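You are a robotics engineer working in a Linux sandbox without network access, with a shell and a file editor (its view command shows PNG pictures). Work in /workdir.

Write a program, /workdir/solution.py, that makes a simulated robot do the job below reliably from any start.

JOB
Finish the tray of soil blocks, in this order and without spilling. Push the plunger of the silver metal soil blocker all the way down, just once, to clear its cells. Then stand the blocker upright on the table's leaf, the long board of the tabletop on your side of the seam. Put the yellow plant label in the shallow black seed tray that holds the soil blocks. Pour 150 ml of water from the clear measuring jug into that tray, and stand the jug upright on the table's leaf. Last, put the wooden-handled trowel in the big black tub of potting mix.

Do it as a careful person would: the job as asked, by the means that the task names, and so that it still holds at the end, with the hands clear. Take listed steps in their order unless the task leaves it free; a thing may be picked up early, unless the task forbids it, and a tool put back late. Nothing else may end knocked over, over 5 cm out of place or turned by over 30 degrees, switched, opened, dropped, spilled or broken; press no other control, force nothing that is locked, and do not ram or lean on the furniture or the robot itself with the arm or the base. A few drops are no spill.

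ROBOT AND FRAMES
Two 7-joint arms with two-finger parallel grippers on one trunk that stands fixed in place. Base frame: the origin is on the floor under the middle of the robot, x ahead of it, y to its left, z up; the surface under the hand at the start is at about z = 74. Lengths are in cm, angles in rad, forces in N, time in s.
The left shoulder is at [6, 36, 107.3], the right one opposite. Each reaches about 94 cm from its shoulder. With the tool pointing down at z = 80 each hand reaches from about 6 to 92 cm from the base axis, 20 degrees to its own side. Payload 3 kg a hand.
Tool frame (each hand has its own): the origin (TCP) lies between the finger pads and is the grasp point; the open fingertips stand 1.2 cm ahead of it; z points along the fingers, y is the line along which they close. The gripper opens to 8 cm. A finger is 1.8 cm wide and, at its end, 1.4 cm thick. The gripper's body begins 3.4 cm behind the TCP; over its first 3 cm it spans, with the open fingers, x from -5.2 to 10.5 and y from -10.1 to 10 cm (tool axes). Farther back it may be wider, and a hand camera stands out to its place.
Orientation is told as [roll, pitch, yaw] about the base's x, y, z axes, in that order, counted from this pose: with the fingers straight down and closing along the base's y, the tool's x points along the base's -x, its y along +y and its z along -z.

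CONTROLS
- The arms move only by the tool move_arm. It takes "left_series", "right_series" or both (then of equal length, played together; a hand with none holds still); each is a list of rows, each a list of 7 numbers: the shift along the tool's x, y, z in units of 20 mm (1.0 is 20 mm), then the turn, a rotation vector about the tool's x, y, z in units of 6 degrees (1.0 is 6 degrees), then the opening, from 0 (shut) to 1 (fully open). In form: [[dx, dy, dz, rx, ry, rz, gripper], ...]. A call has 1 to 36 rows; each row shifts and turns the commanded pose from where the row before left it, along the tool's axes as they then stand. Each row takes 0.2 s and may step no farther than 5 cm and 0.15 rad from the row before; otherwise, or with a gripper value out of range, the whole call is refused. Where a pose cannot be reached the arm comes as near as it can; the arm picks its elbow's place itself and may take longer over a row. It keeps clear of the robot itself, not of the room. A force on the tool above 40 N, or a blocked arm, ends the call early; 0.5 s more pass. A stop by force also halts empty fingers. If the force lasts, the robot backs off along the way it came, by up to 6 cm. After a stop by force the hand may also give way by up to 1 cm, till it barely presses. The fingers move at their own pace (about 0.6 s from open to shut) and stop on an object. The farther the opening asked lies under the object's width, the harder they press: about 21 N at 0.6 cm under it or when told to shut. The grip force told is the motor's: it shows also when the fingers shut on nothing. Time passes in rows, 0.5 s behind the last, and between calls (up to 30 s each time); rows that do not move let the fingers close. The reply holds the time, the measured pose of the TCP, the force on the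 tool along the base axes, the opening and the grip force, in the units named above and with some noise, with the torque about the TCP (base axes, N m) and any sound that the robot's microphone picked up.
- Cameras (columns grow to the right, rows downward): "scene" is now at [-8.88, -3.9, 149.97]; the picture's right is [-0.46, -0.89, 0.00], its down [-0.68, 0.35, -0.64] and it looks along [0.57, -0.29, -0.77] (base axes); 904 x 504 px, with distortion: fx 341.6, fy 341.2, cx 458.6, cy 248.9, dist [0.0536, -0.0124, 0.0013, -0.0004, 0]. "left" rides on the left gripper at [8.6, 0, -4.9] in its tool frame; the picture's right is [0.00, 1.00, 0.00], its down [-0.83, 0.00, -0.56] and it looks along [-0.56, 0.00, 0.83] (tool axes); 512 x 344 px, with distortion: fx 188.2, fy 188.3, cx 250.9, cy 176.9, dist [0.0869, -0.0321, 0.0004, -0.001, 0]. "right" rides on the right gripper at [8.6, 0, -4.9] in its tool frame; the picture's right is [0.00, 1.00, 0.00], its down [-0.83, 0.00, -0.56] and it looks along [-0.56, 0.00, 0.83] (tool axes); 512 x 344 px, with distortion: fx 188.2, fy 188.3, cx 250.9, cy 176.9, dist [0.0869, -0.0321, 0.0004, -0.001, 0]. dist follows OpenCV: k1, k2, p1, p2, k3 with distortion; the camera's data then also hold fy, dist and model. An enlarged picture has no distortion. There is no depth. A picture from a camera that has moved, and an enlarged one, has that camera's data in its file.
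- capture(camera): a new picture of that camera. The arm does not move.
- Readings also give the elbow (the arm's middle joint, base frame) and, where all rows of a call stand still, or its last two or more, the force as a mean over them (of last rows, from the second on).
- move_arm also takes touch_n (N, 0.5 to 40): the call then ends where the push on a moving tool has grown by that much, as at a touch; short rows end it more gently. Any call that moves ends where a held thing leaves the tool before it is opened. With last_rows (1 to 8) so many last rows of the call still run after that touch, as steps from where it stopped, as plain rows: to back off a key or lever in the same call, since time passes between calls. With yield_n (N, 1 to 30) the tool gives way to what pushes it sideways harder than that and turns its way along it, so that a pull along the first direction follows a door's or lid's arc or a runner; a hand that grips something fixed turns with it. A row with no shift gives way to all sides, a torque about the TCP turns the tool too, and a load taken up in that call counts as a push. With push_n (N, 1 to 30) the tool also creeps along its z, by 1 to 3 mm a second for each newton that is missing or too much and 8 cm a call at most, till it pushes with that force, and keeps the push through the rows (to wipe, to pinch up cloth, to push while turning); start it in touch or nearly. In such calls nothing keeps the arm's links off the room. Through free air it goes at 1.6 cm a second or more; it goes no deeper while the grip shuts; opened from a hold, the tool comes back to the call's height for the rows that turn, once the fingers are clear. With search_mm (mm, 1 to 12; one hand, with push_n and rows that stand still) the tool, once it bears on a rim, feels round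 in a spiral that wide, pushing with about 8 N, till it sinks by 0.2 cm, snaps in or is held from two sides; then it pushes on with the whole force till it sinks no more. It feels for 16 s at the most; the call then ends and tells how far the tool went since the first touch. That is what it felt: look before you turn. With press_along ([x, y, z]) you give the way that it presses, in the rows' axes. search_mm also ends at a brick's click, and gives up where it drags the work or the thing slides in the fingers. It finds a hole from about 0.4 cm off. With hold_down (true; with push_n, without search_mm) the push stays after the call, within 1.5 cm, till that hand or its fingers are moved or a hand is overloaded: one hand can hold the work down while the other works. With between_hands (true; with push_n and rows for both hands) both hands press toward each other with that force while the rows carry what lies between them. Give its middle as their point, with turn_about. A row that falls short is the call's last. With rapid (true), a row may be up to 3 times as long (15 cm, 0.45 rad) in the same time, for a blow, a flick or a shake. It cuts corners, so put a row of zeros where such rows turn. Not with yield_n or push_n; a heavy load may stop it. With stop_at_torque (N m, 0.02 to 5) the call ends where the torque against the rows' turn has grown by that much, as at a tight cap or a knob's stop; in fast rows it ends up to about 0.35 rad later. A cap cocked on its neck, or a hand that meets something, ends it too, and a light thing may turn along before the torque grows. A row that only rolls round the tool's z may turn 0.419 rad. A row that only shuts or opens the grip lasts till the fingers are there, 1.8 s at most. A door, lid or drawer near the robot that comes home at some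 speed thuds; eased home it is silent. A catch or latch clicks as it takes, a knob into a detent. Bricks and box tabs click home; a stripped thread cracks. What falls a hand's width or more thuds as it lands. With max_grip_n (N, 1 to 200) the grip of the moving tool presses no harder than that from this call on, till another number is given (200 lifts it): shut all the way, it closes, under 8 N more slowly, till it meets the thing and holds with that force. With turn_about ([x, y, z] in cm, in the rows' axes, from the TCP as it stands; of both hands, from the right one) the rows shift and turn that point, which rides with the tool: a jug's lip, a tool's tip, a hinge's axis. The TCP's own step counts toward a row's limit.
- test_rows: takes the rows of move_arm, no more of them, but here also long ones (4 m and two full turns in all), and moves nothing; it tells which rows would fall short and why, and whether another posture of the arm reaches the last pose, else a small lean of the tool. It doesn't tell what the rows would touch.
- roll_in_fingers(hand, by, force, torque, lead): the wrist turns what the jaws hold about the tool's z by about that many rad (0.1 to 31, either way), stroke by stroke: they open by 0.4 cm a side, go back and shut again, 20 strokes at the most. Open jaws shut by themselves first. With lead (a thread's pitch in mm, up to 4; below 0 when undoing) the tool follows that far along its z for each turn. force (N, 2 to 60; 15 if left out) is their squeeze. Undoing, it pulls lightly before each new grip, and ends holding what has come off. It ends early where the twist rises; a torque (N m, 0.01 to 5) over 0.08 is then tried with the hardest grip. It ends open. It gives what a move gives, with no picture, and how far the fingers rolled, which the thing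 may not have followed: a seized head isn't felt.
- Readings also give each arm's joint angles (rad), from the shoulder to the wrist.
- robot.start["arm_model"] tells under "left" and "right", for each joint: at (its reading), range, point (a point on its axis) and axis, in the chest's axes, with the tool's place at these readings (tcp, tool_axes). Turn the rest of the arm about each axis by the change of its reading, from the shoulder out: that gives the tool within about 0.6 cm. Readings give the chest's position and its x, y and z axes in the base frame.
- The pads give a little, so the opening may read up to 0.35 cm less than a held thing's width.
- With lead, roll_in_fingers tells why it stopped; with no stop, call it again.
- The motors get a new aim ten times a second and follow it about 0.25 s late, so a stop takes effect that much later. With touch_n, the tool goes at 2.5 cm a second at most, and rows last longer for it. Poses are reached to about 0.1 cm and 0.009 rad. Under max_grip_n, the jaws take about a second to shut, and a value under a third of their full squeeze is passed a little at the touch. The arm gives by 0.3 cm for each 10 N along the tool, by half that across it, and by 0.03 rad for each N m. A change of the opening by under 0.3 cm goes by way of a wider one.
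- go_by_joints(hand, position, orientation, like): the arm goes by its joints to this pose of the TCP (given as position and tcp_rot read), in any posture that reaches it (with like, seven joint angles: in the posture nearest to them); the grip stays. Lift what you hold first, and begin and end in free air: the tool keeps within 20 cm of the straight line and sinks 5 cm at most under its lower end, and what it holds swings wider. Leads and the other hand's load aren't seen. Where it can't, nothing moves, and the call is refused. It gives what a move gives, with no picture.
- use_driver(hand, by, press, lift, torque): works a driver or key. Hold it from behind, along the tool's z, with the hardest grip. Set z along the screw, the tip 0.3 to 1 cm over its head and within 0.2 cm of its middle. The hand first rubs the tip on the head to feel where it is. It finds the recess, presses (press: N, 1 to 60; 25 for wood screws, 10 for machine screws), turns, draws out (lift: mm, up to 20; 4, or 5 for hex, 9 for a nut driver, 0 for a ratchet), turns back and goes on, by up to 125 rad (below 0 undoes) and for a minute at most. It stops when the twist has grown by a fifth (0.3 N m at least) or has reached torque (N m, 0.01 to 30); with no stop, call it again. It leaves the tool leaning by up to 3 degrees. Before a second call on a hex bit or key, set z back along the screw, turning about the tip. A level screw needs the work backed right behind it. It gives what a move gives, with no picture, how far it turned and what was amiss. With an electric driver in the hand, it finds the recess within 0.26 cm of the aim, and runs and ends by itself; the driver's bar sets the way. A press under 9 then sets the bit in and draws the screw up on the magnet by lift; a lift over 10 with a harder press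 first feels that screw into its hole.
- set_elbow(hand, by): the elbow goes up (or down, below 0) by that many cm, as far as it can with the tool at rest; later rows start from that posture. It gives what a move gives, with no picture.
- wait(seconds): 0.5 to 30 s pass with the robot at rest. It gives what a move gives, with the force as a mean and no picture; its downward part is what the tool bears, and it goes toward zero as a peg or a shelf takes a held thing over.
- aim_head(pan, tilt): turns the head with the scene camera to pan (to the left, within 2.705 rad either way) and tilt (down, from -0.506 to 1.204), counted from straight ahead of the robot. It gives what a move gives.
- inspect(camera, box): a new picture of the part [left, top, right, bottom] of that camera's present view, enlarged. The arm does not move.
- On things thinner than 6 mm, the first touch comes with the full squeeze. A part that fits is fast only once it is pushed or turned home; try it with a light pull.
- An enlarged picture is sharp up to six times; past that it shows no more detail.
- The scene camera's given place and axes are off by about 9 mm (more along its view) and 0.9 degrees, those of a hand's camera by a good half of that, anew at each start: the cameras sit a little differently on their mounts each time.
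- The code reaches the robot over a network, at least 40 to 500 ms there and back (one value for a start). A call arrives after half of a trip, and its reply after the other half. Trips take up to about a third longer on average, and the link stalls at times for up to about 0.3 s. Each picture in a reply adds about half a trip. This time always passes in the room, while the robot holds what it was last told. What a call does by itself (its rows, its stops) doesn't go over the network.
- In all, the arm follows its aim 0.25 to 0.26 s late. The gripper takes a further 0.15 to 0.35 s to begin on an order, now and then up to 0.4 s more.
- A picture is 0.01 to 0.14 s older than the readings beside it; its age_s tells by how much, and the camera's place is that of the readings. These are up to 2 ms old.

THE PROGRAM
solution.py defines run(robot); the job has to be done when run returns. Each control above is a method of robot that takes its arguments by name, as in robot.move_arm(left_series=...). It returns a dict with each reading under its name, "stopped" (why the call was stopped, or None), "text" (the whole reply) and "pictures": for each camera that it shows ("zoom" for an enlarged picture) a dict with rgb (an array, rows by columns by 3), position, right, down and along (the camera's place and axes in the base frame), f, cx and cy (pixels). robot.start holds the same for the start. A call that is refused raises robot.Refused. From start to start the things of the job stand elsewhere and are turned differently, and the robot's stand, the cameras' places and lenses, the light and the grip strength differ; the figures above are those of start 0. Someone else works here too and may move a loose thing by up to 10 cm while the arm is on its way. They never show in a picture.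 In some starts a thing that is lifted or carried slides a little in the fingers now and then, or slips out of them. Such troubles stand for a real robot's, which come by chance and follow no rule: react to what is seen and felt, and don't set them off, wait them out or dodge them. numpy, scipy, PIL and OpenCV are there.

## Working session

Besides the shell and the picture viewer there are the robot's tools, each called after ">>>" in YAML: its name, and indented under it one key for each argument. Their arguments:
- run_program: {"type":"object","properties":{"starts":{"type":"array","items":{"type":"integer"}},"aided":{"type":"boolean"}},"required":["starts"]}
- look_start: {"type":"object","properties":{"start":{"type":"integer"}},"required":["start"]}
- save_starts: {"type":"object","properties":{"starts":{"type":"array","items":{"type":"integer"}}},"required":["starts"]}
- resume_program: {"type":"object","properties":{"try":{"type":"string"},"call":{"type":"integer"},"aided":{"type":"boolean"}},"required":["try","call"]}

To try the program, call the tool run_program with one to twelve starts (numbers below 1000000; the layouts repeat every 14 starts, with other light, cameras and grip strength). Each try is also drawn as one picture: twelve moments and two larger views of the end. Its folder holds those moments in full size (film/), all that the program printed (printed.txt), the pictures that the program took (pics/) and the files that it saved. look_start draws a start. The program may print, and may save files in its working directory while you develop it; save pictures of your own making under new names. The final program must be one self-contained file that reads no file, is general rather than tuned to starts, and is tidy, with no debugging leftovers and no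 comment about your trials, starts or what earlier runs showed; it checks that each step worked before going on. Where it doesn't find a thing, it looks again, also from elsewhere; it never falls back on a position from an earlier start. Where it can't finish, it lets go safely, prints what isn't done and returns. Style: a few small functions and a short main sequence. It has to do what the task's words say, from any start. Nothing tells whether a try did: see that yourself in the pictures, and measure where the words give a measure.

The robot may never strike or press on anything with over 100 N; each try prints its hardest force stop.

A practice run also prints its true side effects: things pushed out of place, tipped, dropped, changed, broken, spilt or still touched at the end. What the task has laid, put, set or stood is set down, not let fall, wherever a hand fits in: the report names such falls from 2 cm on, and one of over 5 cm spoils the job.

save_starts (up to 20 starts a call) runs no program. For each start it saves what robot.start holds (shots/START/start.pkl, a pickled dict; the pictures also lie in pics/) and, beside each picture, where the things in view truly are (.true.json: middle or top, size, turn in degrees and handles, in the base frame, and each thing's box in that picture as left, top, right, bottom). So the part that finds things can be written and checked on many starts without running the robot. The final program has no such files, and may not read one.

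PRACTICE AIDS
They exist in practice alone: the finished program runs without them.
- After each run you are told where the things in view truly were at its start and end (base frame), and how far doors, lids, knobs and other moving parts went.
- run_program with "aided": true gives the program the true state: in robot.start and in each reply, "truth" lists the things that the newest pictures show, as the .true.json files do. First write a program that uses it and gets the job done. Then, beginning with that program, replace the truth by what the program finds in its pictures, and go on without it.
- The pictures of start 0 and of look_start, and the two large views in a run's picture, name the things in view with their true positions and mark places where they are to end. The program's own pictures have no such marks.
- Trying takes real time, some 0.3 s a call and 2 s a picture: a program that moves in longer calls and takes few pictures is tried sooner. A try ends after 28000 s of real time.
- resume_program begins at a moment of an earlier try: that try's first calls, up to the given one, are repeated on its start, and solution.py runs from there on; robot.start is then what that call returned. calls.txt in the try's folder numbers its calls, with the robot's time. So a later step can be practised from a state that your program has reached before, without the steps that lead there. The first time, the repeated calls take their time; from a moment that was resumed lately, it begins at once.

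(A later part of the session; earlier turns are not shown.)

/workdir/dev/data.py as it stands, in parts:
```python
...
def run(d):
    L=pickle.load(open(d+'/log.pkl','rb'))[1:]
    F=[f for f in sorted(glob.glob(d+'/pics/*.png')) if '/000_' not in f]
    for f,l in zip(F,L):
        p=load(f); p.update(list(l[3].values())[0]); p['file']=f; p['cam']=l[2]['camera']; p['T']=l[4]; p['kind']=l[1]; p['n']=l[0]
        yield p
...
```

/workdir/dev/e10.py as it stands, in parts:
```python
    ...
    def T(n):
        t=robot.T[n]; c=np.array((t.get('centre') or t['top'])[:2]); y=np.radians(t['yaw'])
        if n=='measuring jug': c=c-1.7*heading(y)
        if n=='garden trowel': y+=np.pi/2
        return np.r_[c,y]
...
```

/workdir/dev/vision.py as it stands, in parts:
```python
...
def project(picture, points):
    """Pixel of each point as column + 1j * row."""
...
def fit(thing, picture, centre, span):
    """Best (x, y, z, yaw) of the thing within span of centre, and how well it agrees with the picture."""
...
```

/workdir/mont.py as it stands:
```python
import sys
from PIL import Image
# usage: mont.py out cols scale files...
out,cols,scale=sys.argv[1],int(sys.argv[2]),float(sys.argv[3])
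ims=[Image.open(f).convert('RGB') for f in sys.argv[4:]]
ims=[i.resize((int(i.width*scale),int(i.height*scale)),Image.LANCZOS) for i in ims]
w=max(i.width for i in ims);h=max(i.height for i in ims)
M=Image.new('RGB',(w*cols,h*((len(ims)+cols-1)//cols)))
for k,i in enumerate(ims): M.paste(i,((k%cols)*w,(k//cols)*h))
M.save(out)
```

>>> run_program:
  starts: [28,29,30,31,32,33,34]
  aided: true

```text
start 28: the program ran to its end; ended at 87 s after 36 calls; force stops 0; side effects: none; picture: runs/012_start28/film.png
truly, at the start (base frame, cm): soil blocker plunger middle [69.4, 1.8, 85.1], slid to -0.0 (shut 0.0, open 5.3); soil blocker middle [69.3, 1.8, 83.2], turned -180.0 degrees; table leaf top [35.0, 20.0, 74.0], turned -180.0 degrees; plant label middle [27.6, 17.9, 74.1], turned -97.0 degrees; seed tray middle [81.3, 1.0, 77.2], turned 176.0 degrees; measuring jug middle [35.0, -6.6, 81.2], turned -108.0 degrees; garden trowel middle [33.1, -34.7, 74.6], turned -90.0 degrees; mixing tub middle [79.9, -34.5, 81.8], turned 178.0 degrees
truly, at the end (base frame, cm): soil blocker plunger middle [69.4, 1.8, 85.1], slid to -0.0 (shut 0.0, open 5.3); soil blocker middle [69.3, 1.8, 83.2], turned -180.0 degrees; table leaf top [35.0, 20.0, 74.0], turned -180.0 degrees; plant label middle [24.5, 10.5, 74.1], turned -98.0 degrees; seed tray middle [81.3, 1.0, 77.2], turned 176.0 degrees; measuring jug middle [35.0, -6.6, 81.2], turned -108.0 degrees; garden trowel middle [33.1, -34.7, 74.6], turned -90.0 degrees; mixing tub middle [79.9, -34.5, 81.8], turned 178.0 degrees
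truly, parts that move: soil blocker plunger slides from 0 (shut) to 53 (open) mm: -0 at the start, -0 to -0 on the way, -0 at the end

start 29: the program ran to its end; ended at 69 s after 31 calls; force stops 0; side effects: none; picture: runs/012_start29/film.png
truly, at the start (base frame, cm): soil blocker plunger middle [74.4, 6.8, 85.1], slid to -0.0 (shut 0.0, open 5.3); soil blocker middle [74.3, 6.8, 83.2], turned -180.0 degrees; table leaf top [40.0, 25.0, 74.0], turned 180.0 degrees; plant label middle [43.2, 42.0, 74.1], turned 59.0 degrees; seed tray middle [86.3, 6.0, 77.2], turned 176.0 degrees; measuring jug middle [32.8, -16.0, 81.2], turned 171.0 degrees; garden trowel middle [38.1, -29.7, 74.6], turned -90.0 degrees; mixing tub middle [84.9, -29.5, 81.8], turned 178.0 degrees
truly, at the end (base frame, cm): soil blocker plunger middle [74.4, 6.8, 85.1], slid to -0.0 (shut 0.0, open 5.3); soil blocker middle [74.3, 6.8, 83.2], turned -180.0 degrees; table leaf top [40.0, 25.0, 74.0], turned 180.0 degrees; plant label middle [43.2, 42.0, 74.1], turned 59.0 degrees; seed tray middle [86.3, 6.0, 77.2], turned 176.0 degrees; measuring jug middle [32.8, -16.0, 81.2], turned 171.0 degrees; garden trowel middle [38.1, -29.7, 74.6], turned -90.0 degrees; mixing tub middle [84.9, -29.5, 81.8], turned 178.0 degrees
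truly, parts that move: soil blocker plunger slides from 0 (shut) to 53 (open) mm: -0 at the start, -0 to -0 on the way, -0 at the end

start 30: the program ran to its end; ended at 69 s after 31 calls; force stops 0; side effects: none; picture: runs/012_start30/film.png
truly, at the start (base frame, cm): soil blocker plunger middle [74.4, 11.8, 85.1], slid to -0.0 (shut 0.0, open 5.3); soil blocker middle [74.3, 11.8, 83.2], turned -180.0 degrees; table leaf top [40.0, 30.0, 74.0], turned 180.0 degrees; plant label middle [42.5, 42.6, 74.1], turned -55.0 degrees; seed tray middle [86.3, 11.0, 77.2], turned 176.0 degrees; measuring jug middle [33.1, -7.5, 81.2], turned 0.0 degrees; garden trowel middle [38.1, -24.7, 74.6], turned -90.0 degrees; mixing tub middle [84.9, -24.5, 81.8], turned 178.0 degrees
truly, at the end (base frame, cm): soil blocker plunger middle [74.4, 11.8, 85.1], slid to -0.0 (shut 0.0, open 5.3); soil blocker middle [74.3, 11.8, 83.2], turned -180.0 degrees; table leaf top [40.0, 30.0, 74.0], turned 180.0 degrees; plant label middle [42.5, 42.6, 74.1], turned -55.0 degrees; seed tray middle [86.3, 11.0, 77.2], turned 176.0 degrees; measuring jug middle [33.1, -7.5, 81.2], turned 0.0 degrees; garden trowel middle [38.1, -24.7, 74.6], turned -90.0 degrees; mixing tub middle [84.9, -24.5, 81.8], turned 178.0 degrees
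truly, parts that move: soil blocker plunger slides from 0 (shut) to 53 (open) mm: -0 at the start, -0 to -0 on the way, -0 at the end

start 31: the program ran to its end; ended at 74 s after 31 calls; force stops 0; side effects: none; picture: runs/012_start31/film.png
truly, at the start (base frame, cm): soil blocker plunger middle [69.4, 11.8, 85.1], slid to -0.0 (shut 0.0, open 5.3); soil blocker middle [69.3, 11.8, 83.2], turned -180.0 degrees; table leaf top [35.0, 30.0, 74.0], turned 180.0 degrees; plant label middle [31.2, 12.2, 74.1], turned -89.0 degrees; seed tray middle [81.3, 11.0, 77.2], turned 176.0 degrees; measuring jug middle [28.9, -9.2, 81.2], turned -40.0 degrees; garden trowel middle [33.1, -24.7, 74.6], turned -90.0 degrees; mixing tub middle [79.9, -24.5, 81.8], turned 178.0 degrees
truly, at the end (base frame, cm): soil blocker plunger middle [69.4, 11.8, 85.1], slid to -0.0 (shut 0.0, open 5.3); soil blocker middle [69.3, 11.8, 83.2], turned -180.0 degrees; table leaf top [35.0, 30.0, 74.0], turned 180.0 degrees; plant label middle [31.2, 12.2, 74.1], turned -89.0 degrees; seed tray middle [81.3, 11.0, 77.2], turned 176.0 degrees; measuring jug middle [28.9, -9.2, 81.2], turned -40.0 degrees; garden trowel middle [33.1, -24.7, 74.6], turned -90.0 degrees; mixing tub middle [79.9, -24.5, 81.8], turned 178.0 degrees
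truly, parts that move: soil blocker plunger slides from 0 (shut) to 53 (open) mm: -0 at the start, -0 to -0 on the way, -0 at the end

start 32: the program ran to its end; ended at 83 s after 36 calls; force stops 0; side effects: none; picture: runs/012_start32/film.png
truly, at the start (base frame, cm): soil blocker plunger middle [69.4, 11.8, 85.1], slid to -0.0 (shut 0.0, open 5.3); soil blocker middle [69.3, 11.8, 83.2], turned -180.0 degrees; table leaf top [35.0, 30.0, 74.0], turned 180.0 degrees; plant label middle [39.9, 41.8, 74.1], turned 127.0 degrees; seed tray middle [81.3, 11.0, 77.2], turned 176.0 degrees; measuring jug middle [32.5, 14.4, 81.2], turned 21.0 degrees; garden trowel middle [33.1, -24.7, 74.6], turned -90.0 degrees; mixing tub middle [79.9, -24.5, 81.8], turned 178.0 degrees
truly, at the end (base frame, cm): soil blocker plunger middle [69.4, 11.8, 85.1], slid to -0.0 (shut 0.0, open 5.3); soil blocker middle [69.3, 11.8, 83.2], turned -180.0 degrees; table leaf top [35.0, 30.0, 74.0], turned 180.0 degrees; plant label middle [39.9, 41.8, 74.1], turned 127.0 degrees; seed tray middle [81.3, 11.0, 77.2], turned 176.0 degrees; measuring jug middle [32.5, 14.4, 81.2], turned 21.0 degrees; garden trowel middle [33.1, -24.7, 74.6], turned -90.0 degrees; mixing tub middle [79.9, -24.5, 81.8], turned 178.0 degrees
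truly, parts that move: soil blocker plunger slides from 0 (shut) to 53 (open) mm: -0 at the start, -0 to -0 on the way, -0 at the end

start 33: the program ran to its end; ended at 68 s after 34 calls; force stops 0; side effects: none; picture: runs/012_start33/film.png
truly, at the start (base frame, cm): soil blocker plunger middle [74.4, 6.8, 85.1], slid to -0.0 (shut 0.0, open 5.3); soil blocker middle [74.3, 6.8, 83.2], turned -180.0 degrees; table leaf top [40.0, 25.0, 74.0], turned -180.0 degrees; plant label middle [37.6, 27.0, 74.1], turned 118.0 degrees; seed tray middle [86.3, 6.0, 77.2], turned 176.0 degrees; measuring jug middle [33.0, 1.7, 81.2], turned 143.0 degrees; garden trowel middle [38.1, -29.7, 74.6], turned -90.0 degrees; mixing tub middle [84.9, -29.5, 81.8], turned 178.0 degrees
truly, at the end (base frame, cm): soil blocker plunger middle [74.4, 6.8, 85.1], slid to -0.0 (shut 0.0, open 5.3); soil blocker middle [74.3, 6.8, 83.2], turned -180.0 degrees; table leaf top [40.0, 25.0, 74.0], turned -180.0 degrees; plant label middle [31.0, 33.4, 74.1], turned 119.0 degrees; seed tray middle [86.3, 6.0, 77.2], turned 176.0 degrees; measuring jug middle [33.0, 1.7, 81.2], turned 143.0 degrees; garden trowel middle [38.1, -29.7, 74.6], turned -90.0 degrees; mixing tub middle [84.9, -29.5, 81.8], turned 178.0 degrees
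truly, parts that move: soil blocker plunger slides from 0 (shut) to 53 (open) mm: -0 at the start, -0 to -0 on the way, -0 at the end

start 34: the program ran to its end; ended at 95 s after 36 calls; force stops 0; side effects: none; picture: runs/012_start34/film.png
truly, at the start (base frame, cm): soil blocker plunger middle [74.4, 11.8, 85.1], slid to -0.0 (shut 0.0, open 5.3); soil blocker middle [74.3, 11.8, 83.2], turned -180.0 degrees; table leaf top [40.0, 30.0, 74.0], turned 180.0 degrees; plant label middle [35.2, 43.9, 74.1], turned -9.0 degrees; seed tray middle [86.3, 11.0, 77.2], turned 176.0 degrees; measuring jug middle [36.0, 1.4, 81.2], turned 68.0 degrees; garden trowel middle [38.1, -24.7, 74.6], turned -90.0 degrees; mixing tub middle [84.9, -24.5, 81.8], turned 178.0 degrees
truly, at the end (base frame, cm): soil blocker plunger middle [74.4, 11.8, 85.1], slid to -0.0 (shut 0.0, open 5.3); soil blocker middle [74.3, 11.8, 83.2], turned -180.0 degrees; table leaf top [40.0, 30.0, 74.0], turned 180.0 degrees; plant label middle [35.2, 43.9, 74.1], turned -9.0 degrees; seed tray middle [86.3, 11.0, 77.2], turned 176.0 degrees; measuring jug middle [36.0, 1.4, 81.2], turned 68.0 degrees; garden trowel middle [38.1, -24.7, 74.6], turned -90.0 degrees; mixing tub middle [84.9, -24.5, 81.8], turned 178.0 degrees
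truly, parts that move: soil blocker plunger slides from 0 (shut) to 53 (open) mm: -0 at the start, -0 to -0 on the way, -0 at the end
```

>>> run_program:
  starts: [35,36,37,38,39,40,41]
  aided: true

```text
start 35: the program ran to its end; ended at 76 s after 31 calls; force stops 0; side effects: none; picture: runs/013_start35/film.png
truly, at the start (base frame, cm): soil blocker plunger middle [69.4, 11.8, 85.1], slid to -0.0 (shut 0.0, open 5.3); soil blocker middle [69.3, 11.8, 83.2], turned -180.0 degrees; table leaf top [35.0, 30.0, 74.0], turned -180.0 degrees; plant label middle [48.1, 33.3, 74.1], turned 174.0 degrees; seed tray middle [81.3, 11.0, 77.2], turned 176.0 degrees; measuring jug middle [29.2, -9.1, 81.2], turned -10.0 degrees; garden trowel middle [33.1, -24.7, 74.6], turned -90.0 degrees; mixing tub middle [79.9, -24.5, 81.8], turned 178.0 degrees
truly, at the end (base frame, cm): soil blocker plunger middle [69.4, 11.8, 85.1], slid to -0.0 (shut 0.0, open 5.3); soil blocker middle [69.3, 11.8, 83.2], turned -180.0 degrees; table leaf top [35.0, 30.0, 74.0], turned -180.0 degrees; plant label middle [48.1, 33.3, 74.1], turned 174.0 degrees; seed tray middle [81.3, 11.0, 77.2], turned 176.0 degrees; measuring jug middle [29.2, -9.1, 81.2], turned -10.0 degrees; garden trowel middle [33.1, -24.7, 74.6], turned -90.0 degrees; mixing tub middle [79.9, -24.5, 81.8], turned 178.0 degrees
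truly, parts that move: soil blocker plunger slides from 0 (shut) to 53 (open) mm: -0 at the start, -0 to -0 on the way, -0 at the end

start 36: the program ran to its end; ended at 74 s after 33 calls; force stops 0; side effects: none; picture: runs/013_start36/film.png
truly, at the start (base frame, cm): soil blocker plunger middle [69.4, 6.8, 85.1], slid to -0.0 (shut 0.0, open 5.3); soil blocker middle [69.3, 6.8, 83.2], turned -180.0 degrees; table leaf top [35.0, 25.0, 74.0], turned 180.0 degrees; plant label middle [36.8, 38.7, 74.1], turned -80.0 degrees; seed tray middle [81.3, 6.0, 77.2], turned 176.0 degrees; measuring jug middle [28.8, -15.7, 81.2], turned 98.0 degrees; garden trowel middle [33.1, -29.7, 74.6], turned -90.0 degrees; mixing tub middle [79.9, -29.5, 81.8], turned 178.0 degrees
truly, at the end (base frame, cm): soil blocker plunger middle [69.4, 6.8, 85.1], slid to -0.0 (shut 0.0, open 5.3); soil blocker middle [69.3, 6.8, 83.2], turned -180.0 degrees; table leaf top [35.0, 25.0, 74.0], turned 180.0 degrees; plant label middle [36.8, 38.7, 74.1], turned -80.0 degrees; seed tray middle [81.3, 6.0, 77.2], turned 176.0 degrees; measuring jug middle [28.8, -15.7, 81.2], turned 98.0 degrees; garden trowel middle [33.1, -29.7, 74.6], turned -90.0 degrees; mixing tub middle [79.9, -29.5, 81.8], turned 178.0 degrees
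truly, parts that move: soil blocker plunger slides from 0 (shut) to 53 (open) mm: -0 at the start, -0 to -0 on the way, -0 at the end

start 37: the program ran to its end; ended at 81 s after 31 calls; force stops 0; side effects: none; picture: runs/013_start37/film.png
truly, at the start (base frame, cm): soil blocker plunger middle [69.4, 11.8, 85.1], slid to -0.0 (shut 0.0, open 5.3); soil blocker middle [69.3, 11.8, 83.2], turned -180.0 degrees; table leaf top [35.0, 30.0, 74.0], turned 180.0 degrees; plant label middle [42.2, 26.1, 74.1], turned -116.0 degrees; seed tray middle [81.3, 11.0, 77.2], turned 176.0 degrees; measuring jug middle [32.4, -8.9, 81.2], turned -59.0 degrees; garden trowel middle [33.1, -24.7, 74.6], turned -90.0 degrees; mixing tub middle [79.9, -24.5, 81.8], turned 178.0 degrees
truly, at the end (base frame, cm): soil blocker plunger middle [69.4, 11.8, 85.1], slid to -0.0 (shut 0.0, open 5.3); soil blocker middle [69.3, 11.8, 83.2], turned -180.0 degrees; table leaf top [35.0, 30.0, 74.0], turned 180.0 degrees; plant label middle [42.2, 26.1, 74.1], turned -116.0 degrees; seed tray middle [81.3, 11.0, 77.2], turned 176.0 degrees; measuring jug middle [32.4, -8.9, 81.2], turned -59.0 degrees; garden trowel middle [33.1, -24.7, 74.6], turned -90.0 degrees; mixing tub middle [79.9, -24.5, 81.8], turned 178.0 degrees
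truly, parts that move: soil blocker plunger slides from 0 (shut) to 53 (open) mm: -0 at the start, -0 to -0 on the way, -0 at the end

start 38: the program ran to its end; ended at 79 s after 35 calls; force stops 0; side effects: none; picture: runs/013_start38/film.png
truly, at the start (base frame, cm): soil blocker plunger middle [69.4, 16.8, 85.1], slid to -0.0 (shut 0.0, open 5.3); soil blocker middle [69.3, 16.8, 83.2], turned -180.0 degrees; table leaf top [35.0, 35.0, 74.0], turned 180.0 degrees; plant label middle [36.5, 47.3, 74.1], turned -179.0 degrees; seed tray middle [81.3, 16.0, 77.2], turned 176.0 degrees; measuring jug middle [27.6, 7.2, 81.2], turned -103.0 degrees; garden trowel middle [33.1, -19.7, 74.6], turned -90.0 degrees; mixing tub middle [79.9, -19.5, 81.8], turned 178.0 degrees
truly, at the end (base frame, cm): soil blocker plunger middle [69.4, 16.8, 85.1], slid to -0.0 (shut 0.0, open 5.3); soil blocker middle [69.3, 16.8, 83.2], turned -180.0 degrees; table leaf top [35.0, 35.0, 74.0], turned 180.0 degrees; plant label middle [36.5, 47.3, 74.1], turned -179.0 degrees; seed tray middle [81.3, 16.0, 77.2], turned 176.0 degrees; measuring jug middle [27.6, 7.2, 81.2], turned -103.0 degrees; garden trowel middle [33.1, -19.7, 74.6], turned -90.0 degrees; mixing tub middle [79.9, -19.5, 81.8], turned 178.0 degrees
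truly, parts that move: soil blocker plunger slides from 0 (shut) to 53 (open) mm: -0 at the start, -0 to -0 on the way, -0 at the end

start 39: the program ran to its end; ended at 70 s after 39 calls; force stops 0; side effects: none; picture: runs/013_start39/film.png
truly, at the start (base frame, cm): soil blocker plunger middle [69.4, 21.8, 85.1], slid to -0.0 (shut 0.0, open 5.3); soil blocker middle [69.3, 21.8, 83.2], turned -180.0 degrees; table leaf top [35.0, 40.0, 74.0], turned 180.0 degrees; plant label middle [22.7, 23.3, 74.1], turned 72.0 degrees; seed tray middle [81.3, 21.0, 77.2], turned 176.0 degrees; measuring jug middle [26.5, 1.2, 81.2], turned 121.0 degrees; garden trowel middle [33.1, -14.7, 74.6], turned -90.0 degrees; mixing tub middle [79.9, -14.5, 81.8], turned 178.0 degrees
truly, at the end (base frame, cm): soil blocker plunger middle [69.4, 21.8, 85.1], slid to -0.0 (shut 0.0, open 5.3); soil blocker middle [69.3, 21.8, 83.2], turned -180.0 degrees; table leaf top [35.0, 40.0, 74.0], turned 180.0 degrees; plant label middle [22.7, 23.3, 74.1], turned 72.0 degrees; seed tray middle [81.3, 21.0, 77.2], turned 176.0 degrees; measuring jug middle [26.5, 1.2, 81.2], turned 121.0 degrees; garden trowel middle [33.1, -14.7, 74.6], turned -90.0 degrees; mixing tub middle [79.9, -14.5, 81.8], turned 178.0 degrees
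truly, parts that move: soil blocker plunger slides from 0 (shut) to 53 (open) mm: -0 at the start, -0 to -0 on the way, -0 at the end

start 40: the program ran to its end; ended at 86 s after 36 calls; force stops 0; side effects: none; picture: runs/013_start40/film.png
truly, at the start (base frame, cm): soil blocker plunger middle [69.4, 11.8, 85.1], slid to -0.0 (shut 0.0, open 5.3); soil blocker middle [69.3, 11.8, 83.2], turned -180.0 degrees; table leaf top [35.0, 30.0, 74.0], turned -180.0 degrees; plant label middle [47.3, 40.0, 74.1], turned -150.0 degrees; seed tray middle [81.3, 11.0, 77.2], turned 176.0 degrees; measuring jug middle [31.1, 8.3, 81.2], turned -95.0 degrees; garden trowel middle [33.1, -24.7, 74.6], turned -90.0 degrees; mixing tub middle [79.9, -24.5, 81.8], turned 178.0 degrees
truly, at the end (base frame, cm): soil blocker plunger middle [69.4, 11.8, 85.1], slid to -0.0 (shut 0.0, open 5.3); soil blocker middle [69.3, 11.8, 83.2], turned -180.0 degrees; table leaf top [35.0, 30.0, 74.0], turned -180.0 degrees; plant label middle [47.3, 40.0, 74.1], turned -150.0 degrees; seed tray middle [81.3, 11.0, 77.2], turned 176.0 degrees; measuring jug middle [31.1, 8.3, 81.2], turned -95.0 degrees; garden trowel middle [33.1, -24.7, 74.6], turned -90.0 degrees; mixing tub middle [79.9, -24.5, 81.8], turned 178.0 degrees
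truly, parts that move: soil blocker plunger slides from 0 (shut) to 53 (open) mm: -0 at the start, -0 to -0 on the way, -0 at the end

start 41: the program ran to its end; ended at 72 s after 33 calls; force stops 0; side effects: none; picture: runs/013_start41/film.png
truly, at the start (base frame, cm): soil blocker plunger middle [74.4, 6.8, 85.1], slid to -0.0 (shut 0.0, open 5.3); soil blocker middle [74.3, 6.8, 83.2], turned -180.0 degrees; table leaf top [40.0, 25.0, 74.0], turned 180.0 degrees; plant label middle [32.2, 24.1, 74.1], turned -178.0 degrees; seed tray middle [86.3, 6.0, 77.2], turned 176.0 degrees; measuring jug middle [37.5, -7.7, 81.2], turned 29.0 degrees; garden trowel middle [38.1, -29.7, 74.6], turned -90.0 degrees; mixing tub middle [84.9, -29.5, 81.8], turned 178.0 degrees
truly, at the end (base frame, cm): soil blocker plunger middle [74.4, 6.8, 85.1], slid to -0.0 (shut 0.0, open 5.3); soil blocker middle [74.3, 6.8, 83.2], turned -180.0 degrees; table leaf top [40.0, 25.0, 74.0], turned 180.0 degrees; plant label middle [32.2, 24.1, 74.1], turned -178.0 degrees; seed tray middle [86.3, 6.0, 77.2], turned 176.0 degrees; measuring jug middle [37.5, -7.7, 81.2], turned 29.0 degrees; garden trowel middle [38.1, -29.7, 74.6], turned -90.0 degrees; mixing tub middle [84.9, -29.5, 81.8], turned 178.0 degrees
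truly, parts that move: soil blocker plunger slides from 0 (shut) to 53 (open) mm: -0 at the start, -0 to -0 on the way, -0 at the end
```

```bash
cd /workdir; for d in runs/012_* runs/013_*; do echo $d; grep -hE 'CHOSE|NO WAY|TRUE' $d/spy.txt | grep -v blocker | tr -s ' ' | cut -c1-130; done; ./lg runs/012_start28/spy.txt 13 20 170
```

```text
runs/012_start28
CHOSE plant label left [27.6 17.9 75.4 0. 0. -1.69] [28.18 -0.7 75.4 0. 0. -0.21]
 TRUE plant label [27.4, 17.3, 74.1] -97.0 0
 TRUE plant label [24.5, 10.5, 74.1] -98.0 0
CHOSE measuring jug left [ 33.05 -12.59 85.4 0. 0. -0.31] [55.61 -1.06 85.4 0. 0. 1.53]
CHOSE garden trowel left [ 31.8 -34.7 75.4 0. 0. 3.14] [75.26 -1.22 75.4 0. 0. -1.14]
runs/012_start29
CHOSE plant label left [43.2 42. 75.4 0. 0. 4.17] [37.68 0.16 75.4 0. 0. -1.49]
CHOSE measuring jug left [ 26.58 -15.01 85.4 0. 0. 4.56] [55.01 -1.19 85.4 0. 0. 0.24]
CHOSE garden trowel right [ 36.8 -29.7 75.4 0. 0. 0. ] [31.44 0.2 75.4 0. 0. -0.99]
runs/012_start30
CHOSE plant label left [42.5 42.6 75.4 0. 0. -0.96] [37.09 0.18 75.4 0. 0. -0.35]
CHOSE measuring jug left [39.4 -7.5 85.4 0. 0. 4.71] [54.84 -0.92 85.4 0. 0. 0.13]
CHOSE garden trowel left [ 36.8 -24.7 75.4 0. 0. 3.14] [68.07 -1.1 75.4 0. 0. -1.25]
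runs/012_start31
CHOSE plant label left [31.2 12.2 75.4 0. 0. -1.55] [ 3.466e+01 -7.600e-01 7.540e+01 0.000e+00 0.000e+00 -1.000e-02]
CHOSE measuring jug left [ 33.73 -13.25 85.4 0. 0. 4.01] [56.52 -1.06 85.4 0. 0. -0.43]
CHOSE garden trowel left [ 31.8 -24.7 75.4 0. 0. 3.14] [65.96 -1.17 75.4 0. 0. -1.19]
runs/012_start32
CHOSE plant label left [39.9 41.8 75.4 0. 0. 5.36] [34.39 0.17 75.4 0. 0. -0.31]
CHOSE measuring jug right [38.38 16.66 85.4 0. 0. 1.94] [61.82 1.02 85.4 0. 0. 0.13]
CHOSE garden trowel left [ 31.8 -24.7 75.4 0. 0. 3.14] [65.96 -1.17 75.4 0. 0. -1.19]
runs/012_start33
CHOSE plant label left [37.6 27. 75.4 0. 0. 5.2] [ 3.286e+01 -2.800e-01 7.540e+01 0.000e+00 0.000e+00 -2.000e-02]
 TRUE plant label [31.0, 33.4, 74.1] 119.0 0
CHOSE measuring jug right [27.97 5.49 85.4 0. 0. 7.21] [46.95 1.08 85.4 0. 0. -0.94]
CHOSE garden trowel right [ 36.8 -29.7 75.4 0. 0. 0. ] [31.44 0.2 75.4 0. 0. -0.99]
runs/012_start34
CHOSE plant label left [35.2 43.9 75.4 0. 0. -0.16] [30.25 0.26 75.4 0. 0. 0.36]
CHOSE measuring jug right [38.36 7.24 85.4 0. 0. 2.76] [54.01 0.93 85.4 0. 0. 1.04]
CHOSE garden trowel left [ 36.8 -24.7 75.4 0. 0. 3.14] [68.07 -1.1 75.4 0. 0. -1.25]
runs/013_start35
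CHOSE plant label left [48.1 33.3 75.4 0. 0. 6.18] [ 4.219e+01 -6.000e-02 7.540e+01 0.000e+00 0.000e+00 7.400e-01]
CHOSE measuring jug left [ 35.4 -10.19 85.4 0. 0. 4.54] [ 5.476e+01 -1.000e+00 8.540e+01 0.000e+00 0.000e+00 4.000e-02]
CHOSE garden trowel left [ 31.8 -24.7 75.4 0. 0. 3.14] [65.96 -1.17 75.4 0. 0. -1.19]
runs/013_start36
CHOSE plant label left [36.8 38.7 75.4 0. 0. -1.4] [30.92 0.09 75.4 0. 0. -0.7 ]
CHOSE measuring jug left [27.92 -9.46 85.4 0. 0. 3.28] [50.47 -1.12 85.4 0. 0. -1.1 ]
CHOSE garden trowel left [ 31.8 -29.7 75.4 0. 0. 3.14] [70.58 -1.2 75.4 0. 0. -1.16]
runs/013_start37
CHOSE plant label left [42.2 26.1 75.4 0. 0. -2.02] [37.53 -0.27 75.4 0. 0. -0.97]
CHOSE measuring jug left [ 35.64 -14.3 85.4 0. 0. 3.68] [58.39 -1.04 85.4 0. 0. -0.78]
CHOSE garden trowel left [ 31.8 -24.7 75.4 0. 0. 3.14] [65.96 -1.17 75.4 0. 0. -1.19]
runs/013_start38
CHOSE plant label left [3.65e+01 4.73e+01 7.54e+01 0.00e+00 0.00e+00 2.00e-02] [32.53 0.35 75.4 0. 0. 0.45]
CHOSE measuring jug right [26.18 1.06 85.4 0. 0. 2.91] [42.2 1.07 85.4 0. 0. 1.06]
CHOSE garden trowel left [ 31.8 -19.7 75.4 0. 0. 3.14] [61.39 -1.14 75.4 0. 0. -1.22]
runs/013_start39
CHOSE plant label left [22.7 23.3 75.7 0. 0.5 4.4] [20.98 -0.65 75.7 0. 0.5 -0.45]
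CHOSE measuring jug right [23.26 6.6 85.4 0. 0. 6.82] [45.96 1.19 85.4 0. 0. -1.43]
CHOSE garden trowel left [ 31.8 -14.7 75.4 0. 0. 3.14] [56.89 -1.1 75.4 0. 0. -1.26]
runs/013_start40
CHOSE plant label left [47.3 40. 75.4 0. 0. 0.52] [41.49 0.1 75.4 0. 0. 1.21]
 TRUE plant label [82.0, 63.5, 74.1] 178.0 0
 TRUE plant label [81.6, 66.8, 74.1] -175.0 0
 TRUE plant label [47.3, 40.0, 74.1] -150.0 0
 TRUE plant label [82.0, 63.5, 74.1] 178.0 0
 TRUE plant label [81.6, 66.8, 74.1] -175.0 0
 TRUE plant label [47.3, 40.0, 74.1] -150.0 0
 TRUE plant label [82.0, 63.5, 74.1] 178.0 0
 TRUE plant label [81.6, 66.8, 74.1] -175.0 0
 TRUE plant label [47.3, 40.0, 74.1] -150.0 0
 TRUE plant label [82.0, 63.5, 74.1] 178.0 0
 TRUE plant label [81.6, 66.8, 74.1] -175.0 0
 TRUE plant label [47.3, 40.0, 74.1] -150.0 0
 TRUE plant label [82.0, 63.5, 74.1] 178.0 0
 TRUE plant label [81.6, 66.8, 74.1] -175.0 0
 TRUE plant label [47.3, 40.0, 74.1] -150.0 0
CHOSE measuring jug right [30.55 2.02 85.4 0. 0. 3.05] [45.26 1. 85.4 0. 0. 1.27]
CHOSE garden trowel left [ 31.8 -24.7 75.4 0. 0. 3.14] [65.96 -1.17 75.4 0. 0. -1.19]
runs/013_start41
CHOSE plant label right [32.2 24.1 75.4 0. 0. -3.11] [65.56 1.16 75.4 0. 0. 1.23]
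CHOSE measuring jug left [43.01 -4.65 85.4 0. 0. 5.22] [54.97 -0.83 85.4 0. 0. 0.55]
CHOSE garden trowel right [ 36.8 -29.7 75.4 0. 0. 0. ] [31.44 0.2 75.4 0. 0. -0.99]
  #13 l 23.1 [47.84 51.98 117.96] [-0.004 0.401 0.002] [0.6 -0.7 -0.3] gap 4.81 0.0 q [-0.1 -0.1 -0.2 1.9 -0.1 1.8 -0.3] 
  #14 every row is in reach
CHOSE plant label left [27.6  17.9  75.4   0.    0.   -1.69] [28.18 -0.7  75.4   0.    0.   -0.21]
  #15 l 28.9 [27.52 18.01 85.49] [-1.696] [-0.6 0.9 0.7] gap 4.81 0.2 q [-0.1 -0.5 1.1 3.0 0.9 0.5 -1.6] 
  #17 l 30.6 [27.67 17.69 80.2] [-1.688] [-0.6 0.1 -0.3] gap 4.81 0.0 q [-0.7 -0.6 1.8 2.9 1.4 0.5 -1.9] 
      TRUE plant label [27.4 17.3 74.1] -97.0 0
  #18 l 34.7 [27.66 18.11 75.55] [-1.695] [0.1 0.0 -0.2] gap 4.81 0.1 q [-0.9 -0.7 2.1 2.8 1.7 0.6 -2.1] 
      TRUE plant label [24.5 10.5 74.1] -98.0 0
  #20 l 41.2 [48.25 51.97 117.89] [0.0 0.402 -0.007] [0.0 0.6 0.7] gap 4.81 0.0 q [-1.5 -0.2 1.1 1.9 0.0 1.8 -0.5] 
```

```bash
cd /workdir; python3 mont.py v/a.png 3 0.7 $(for s in 28 31 32 35 36 37 38 39 40; do ls runs/01[23]_start$s/pics/0*_scene.png | tail -1; done); python3 mont.py v/b.png 5 0.75 $(for s in 35 39; do ls runs/01[23]_start$s/pics/*t.png | tail -n +3 | head -10; [ $s = 35 ] && ls runs/013_start38/pics/*t.png | tail -1; done)
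```

```text
(no output)
```

View /workdir/v/a.png

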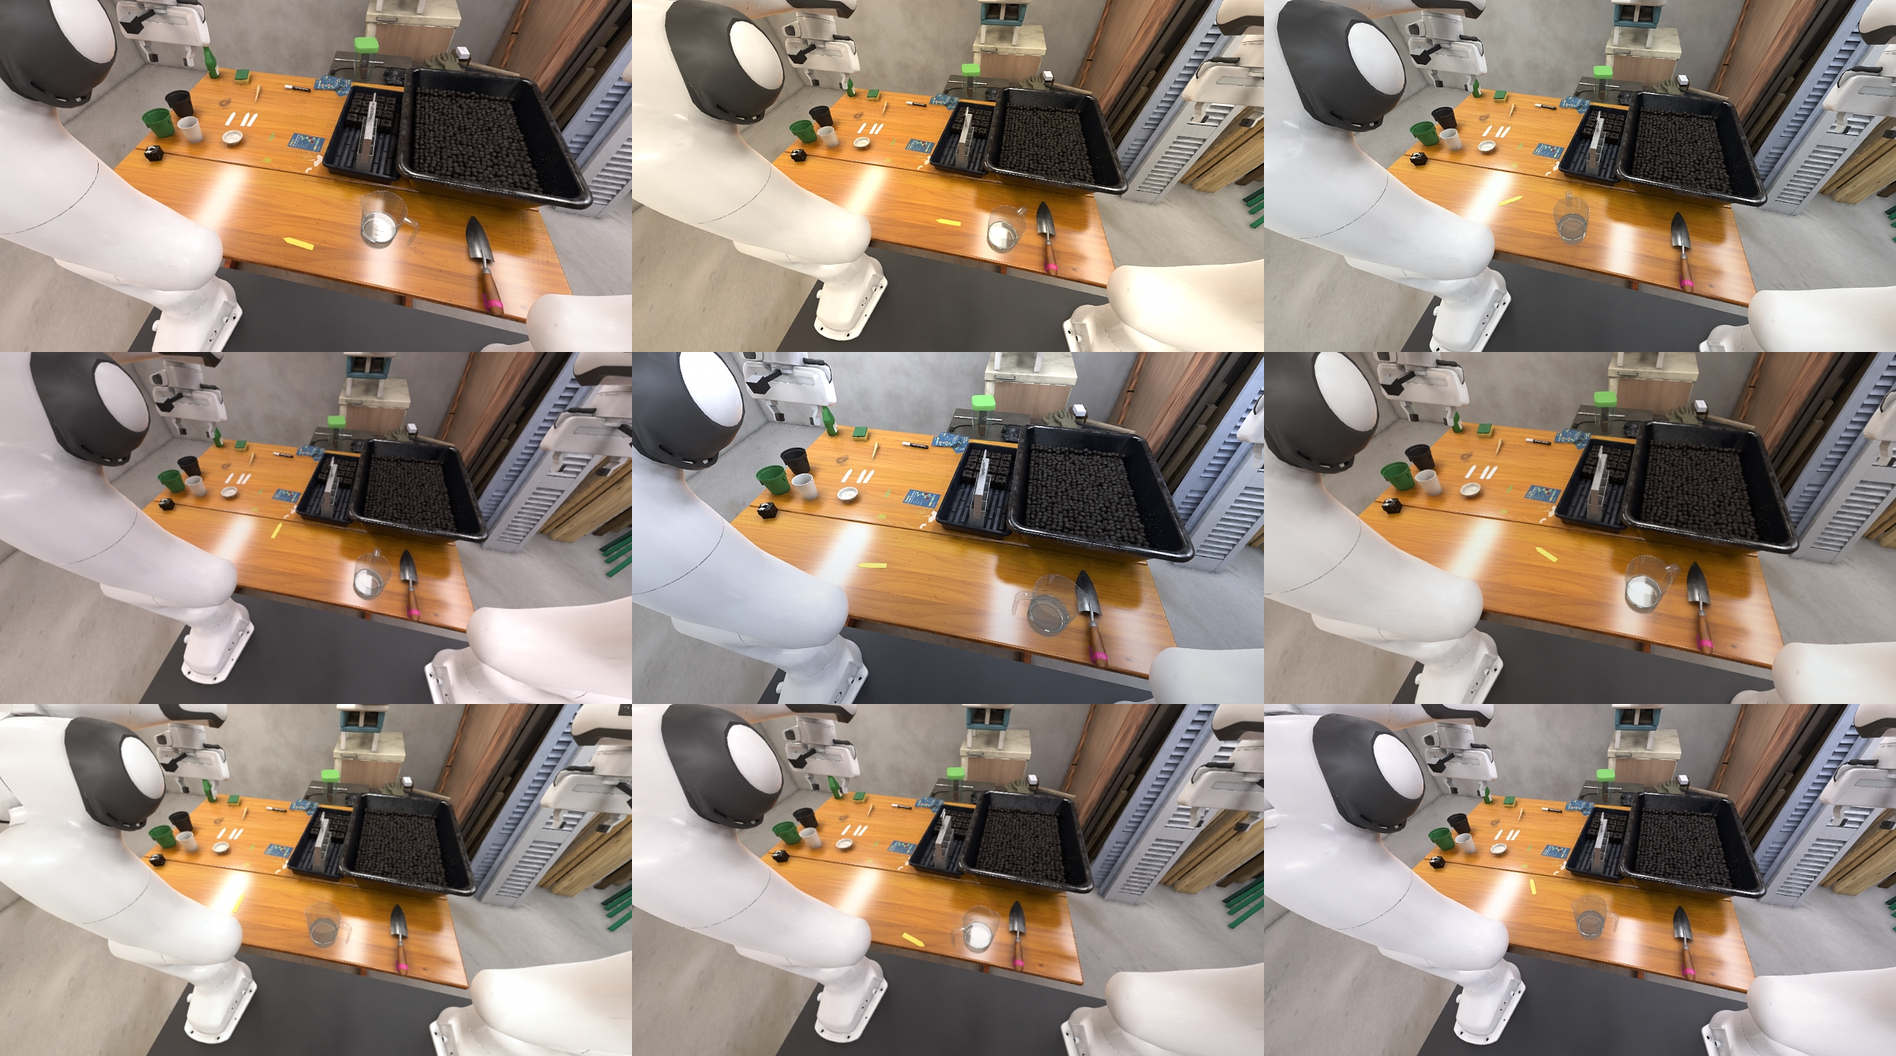

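View /workdir/v/b.png

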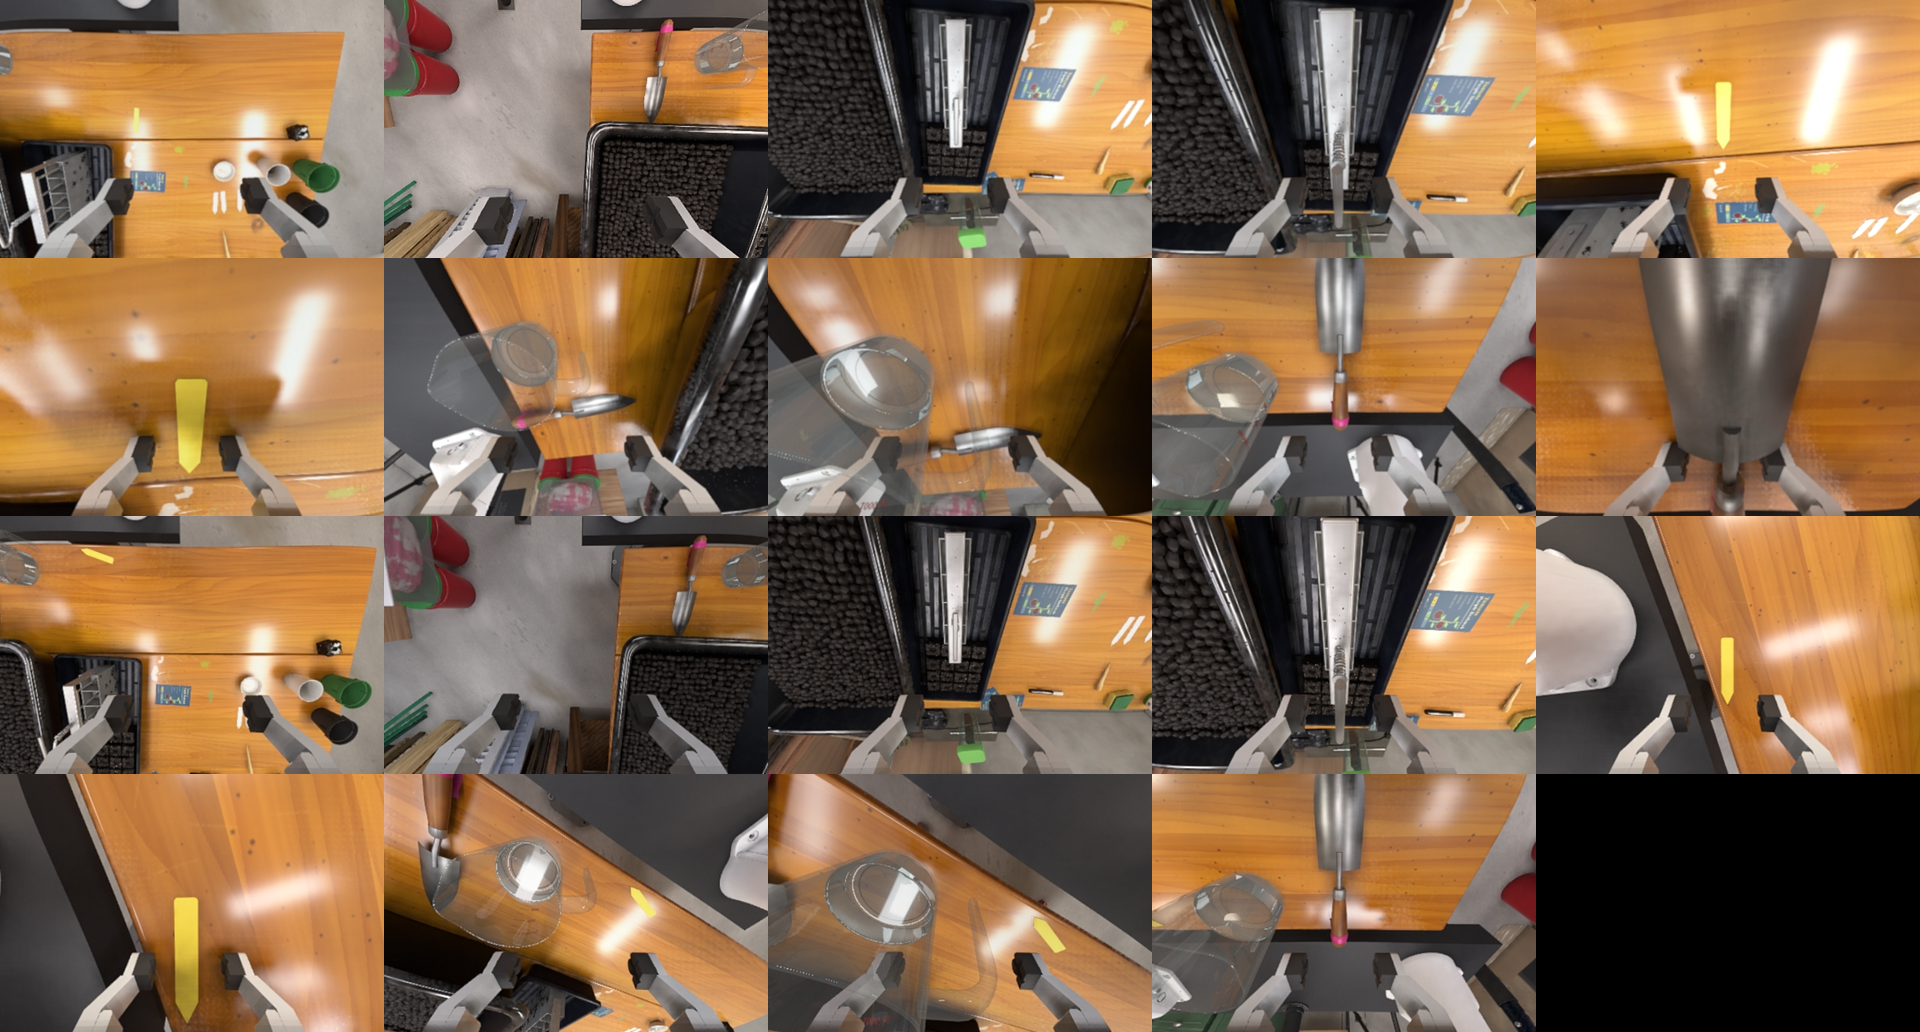

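```bash
cd /workdir; cat >> dev/data.py <<'E'
from scipy.spatial.transform import Rotation
CAMR=np.array([[0,1,0],[-.829,0,-.559],[-.559,0,.829]])
def toolpic(p):
    return dict(p,position=np.array([8.6,0,-4.9]),right=CAMR[0],down=CAMR[1],along=CAMR[2])
def toolaxes(p): return np.array([p['right'],p['down'],p['along']]).T@CAMR
RUNS=sorted(glob.glob('runs/01[23]_start*'))
E
cat > dev/cal.py <<'E'
# reference calibration from table texture, for checking the finger model
from data import *
import vision as V
from scipy.optimize import least_squares
np.set_printoptions(precision=2,suppress=True)
def rays(p,uv):
    K=np.array([[p['f'],0,p['cx']],[0,p['fy'],p['cy']],[0,0,1]])
    n=cv2.undistortPointsIter(uv[:,None].astype(float),K,p['dist'],None,None,(3,50,1e-6))[:,0]; return np.c_[n,np.ones(len(n))]
def hit(p,r,x):
    F=np.array([p['right'],p['down'],p['along']]).T@Rotation.from_rotvec(x[3:],degrees=True).as_matrix()
    o=p['position']+toolaxes(p)@x[:3]; d=r@F.T; return (o+d*((74-o[2])/d[:,2:]))[:,:2]
out={}
for d in sorted(glob.glob('runs/010_*'))+RUNS:
    P=[p for p in run(d) if p['cam']=='left' and p['position'][2]>85]
    g=np.mgrid[15:110:.15,-40:95:.15]; W=np.dstack([g[0],g[1],g[0]*0+74])
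    R=[]
    for p in P:
        uv=V.project(p,W); im=cv2.remap(p['rgb'][...,1],np.float32(uv.real),np.float32(uv.imag),cv2.INTER_LINEAR)
        ok=(cv2.erode(im,np.ones((15,15)))>60)&(np.linalg.norm(W-p['position'],axis=2)<2.0*(p['position'][2]-74))
        f=np.log(im.astype(np.float32)+10); f=cv2.GaussianBlur(f,(0,0),1.2)-cv2.GaussianBlur(f,(0,0),5); R.append((f,ok,uv))
    M=[]
    for i in range(len(P)):
        c=cv2.goodFeaturesToTrack(R[i][0],150,.002,10,mask=R[i][1].astype(np.uint8),blockSize=9)
        if c is None: continue
        for j in range(i+1,len(P)):
            a,b=[],[]
            for x,y in c[:,0].astype(int):
                if not R[j][1][y,x] or min(x,y)<30 or y>W.shape[0]-31 or x>W.shape[1]-31: continue
                m=cv2.matchTemplate(R[j][0][y-28:y+29,x-28:x+29],R[i][0][y-12:y+13,x-12:x+13],cv2.TM_CCOEFF_NORMED)
                m=cv2.resize(m,None,fx=5,fy=5,interpolation=cv2.INTER_CUBIC); _,v,_,l=cv2.minMaxLoc(m)
                if v>.85:
                    a.append(W[y,x]); b.append(W[y,x]+.15*np.array([(l[1]-2)/5-16,(l[0]-2)/5-16,0]))
            if len(a)>3:
                u=[V.project(p,np.array(w)) for p,w in((P[i],a),(P[j],b))]
                M.append((P[i],P[j],*[rays(p,np.c_[z.real,z.imag]) for p,z in zip((P[i],P[j]),u)]))
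    f=lambda x:np.concatenate([(hit(a,ra,x)-hit(b,rb,x)).ravel() for a,b,ra,rb in M]+[x*.1])
    r=least_squares(f,np.zeros(6),loss='cauchy',f_scale=.08)
    p=P[0]; s,q=V.fit(V.FINGERS,toolpic(p),np.zeros(4),np.array([1.2,1.2,1.2,0]))
    out[d]=r.x
    print(d[-7:],len(r.fun),np.median(abs(r.fun)).round(3),r.x,'fingers',-s[:3],round(q,2),'diff',-s[:3]-r.x[:3])
pickle.dump(out,open('dev/cal.pkl','wb'))
E
python3 dev/cal.py
```

```text
_start0 7792 0.064 [-0.19  0.26 -0.28  0.14  0.26 -0.04] fingers [ 0.14  0.23 -0.2 ] 0.83 diff [ 0.33 -0.03  0.08]
_start1 9394 0.07 [-0.02  0.88 -0.09  0.24  0.08  0.06] fingers [ 0.41  0.82 -0.02] 0.67 diff [ 0.43 -0.05  0.07]
start11 3906 0.056 [-0.93  0.59  1.1   0.21 -0.06  0.08] fingers [-0.57  0.56  1.26] 0.75 diff [ 0.36 -0.03  0.16]
_start6 8556 0.062 [-0.35 -0.24 -0.12 -0.09 -0.13  0.21] fingers [-0.08 -0.26 -0.03] 0.83 diff [ 0.27 -0.03  0.1 ]
start28 206 0.046 [ 0.2   0.08 -0.57 -0.03  0.3  -0.14] fingers [ 0.47  0.14 -0.5 ] 0.86 diff [0.26 0.06 0.08]
start29 170 0.049 [-0.46 -0.15 -0.18 -0.07  1.08 -0.08] fingers [-0.14  0.07 -0.13] 0.84 diff [0.32 0.22 0.05]
start30 298 0.057 [-0.04 -0.35 -0.37 -0.49 -0.03 -0.32] fingers [ 0.2  -0.3  -0.33] 0.82 diff [0.23 0.05 0.04]
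start31 362 0.048 [ 0.02 -0.5  -0.07 -0.44  0.24  0.2 ] fingers [ 0.26 -0.45 -0.12] 0.8 diff [ 0.25  0.05 -0.05]
start32 180 0.054 [ 0.69  0.09 -0.65 -0.05 -0.07 -0.63] fingers [ 0.86  0.11 -0.68] 0.81 diff [ 0.17  0.03 -0.04]
start33 176 0.041 [0.37 0.06 0.12 0.08 0.47 0.12] fingers [0.59 0.07 0.17] 0.81 diff [0.22 0.01 0.05]
start34 174 0.04 [-0.42 -0.21  0.17  0.18 -0.15 -0.36] fingers [-0.33 -0.4   0.14] 0.79 diff [ 0.09 -0.2  -0.03]
start35 318 0.054 [ 0.37  0.03 -0.65  0.06  0.39  0.14] fingers [ 0.68  0.09 -0.59] 0.81 diff [0.31 0.06 0.06]
start36 274 0.056 [-0.18  0.   -0.03  0.71  0.26 -0.33] fingers [0.15 0.12 0.14] 0.85 diff [0.33 0.12 0.17]
start37 312 0.059 [ 0.43 -0.41  0.02  0.26 -0.14 -0.15] fingers [ 0.72 -0.38  0.07] 0.84 diff [0.3  0.03 0.05]
start38 210 0.048 [ 0.28  0.36  0.26 -0.16  0.3   0.17] fingers [ 0.28 -0.    0.18] 0.75 diff [ 0.01 -0.36 -0.08]
start39 212 0.043 [ 0.4  -0.13 -0.35 -0.57  0.47 -0.26] fingers [ 0.58 -0.02 -0.4 ] 0.75 diff [ 0.18  0.12 -0.05]
start40 240 0.046 [ 0.73  0.35  0.04  0.08 -0.19 -0.3 ] fingers [0.98 0.15 0.18] 0.78 diff [ 0.26 -0.2   0.14]
start41 190 0.049 [-0.94 -0.28  0.36  0.02 -0.03  0.1 ] fingers [-0.61 -0.33  0.31] 0.86 diff [ 0.33 -0.05 -0.05]
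```

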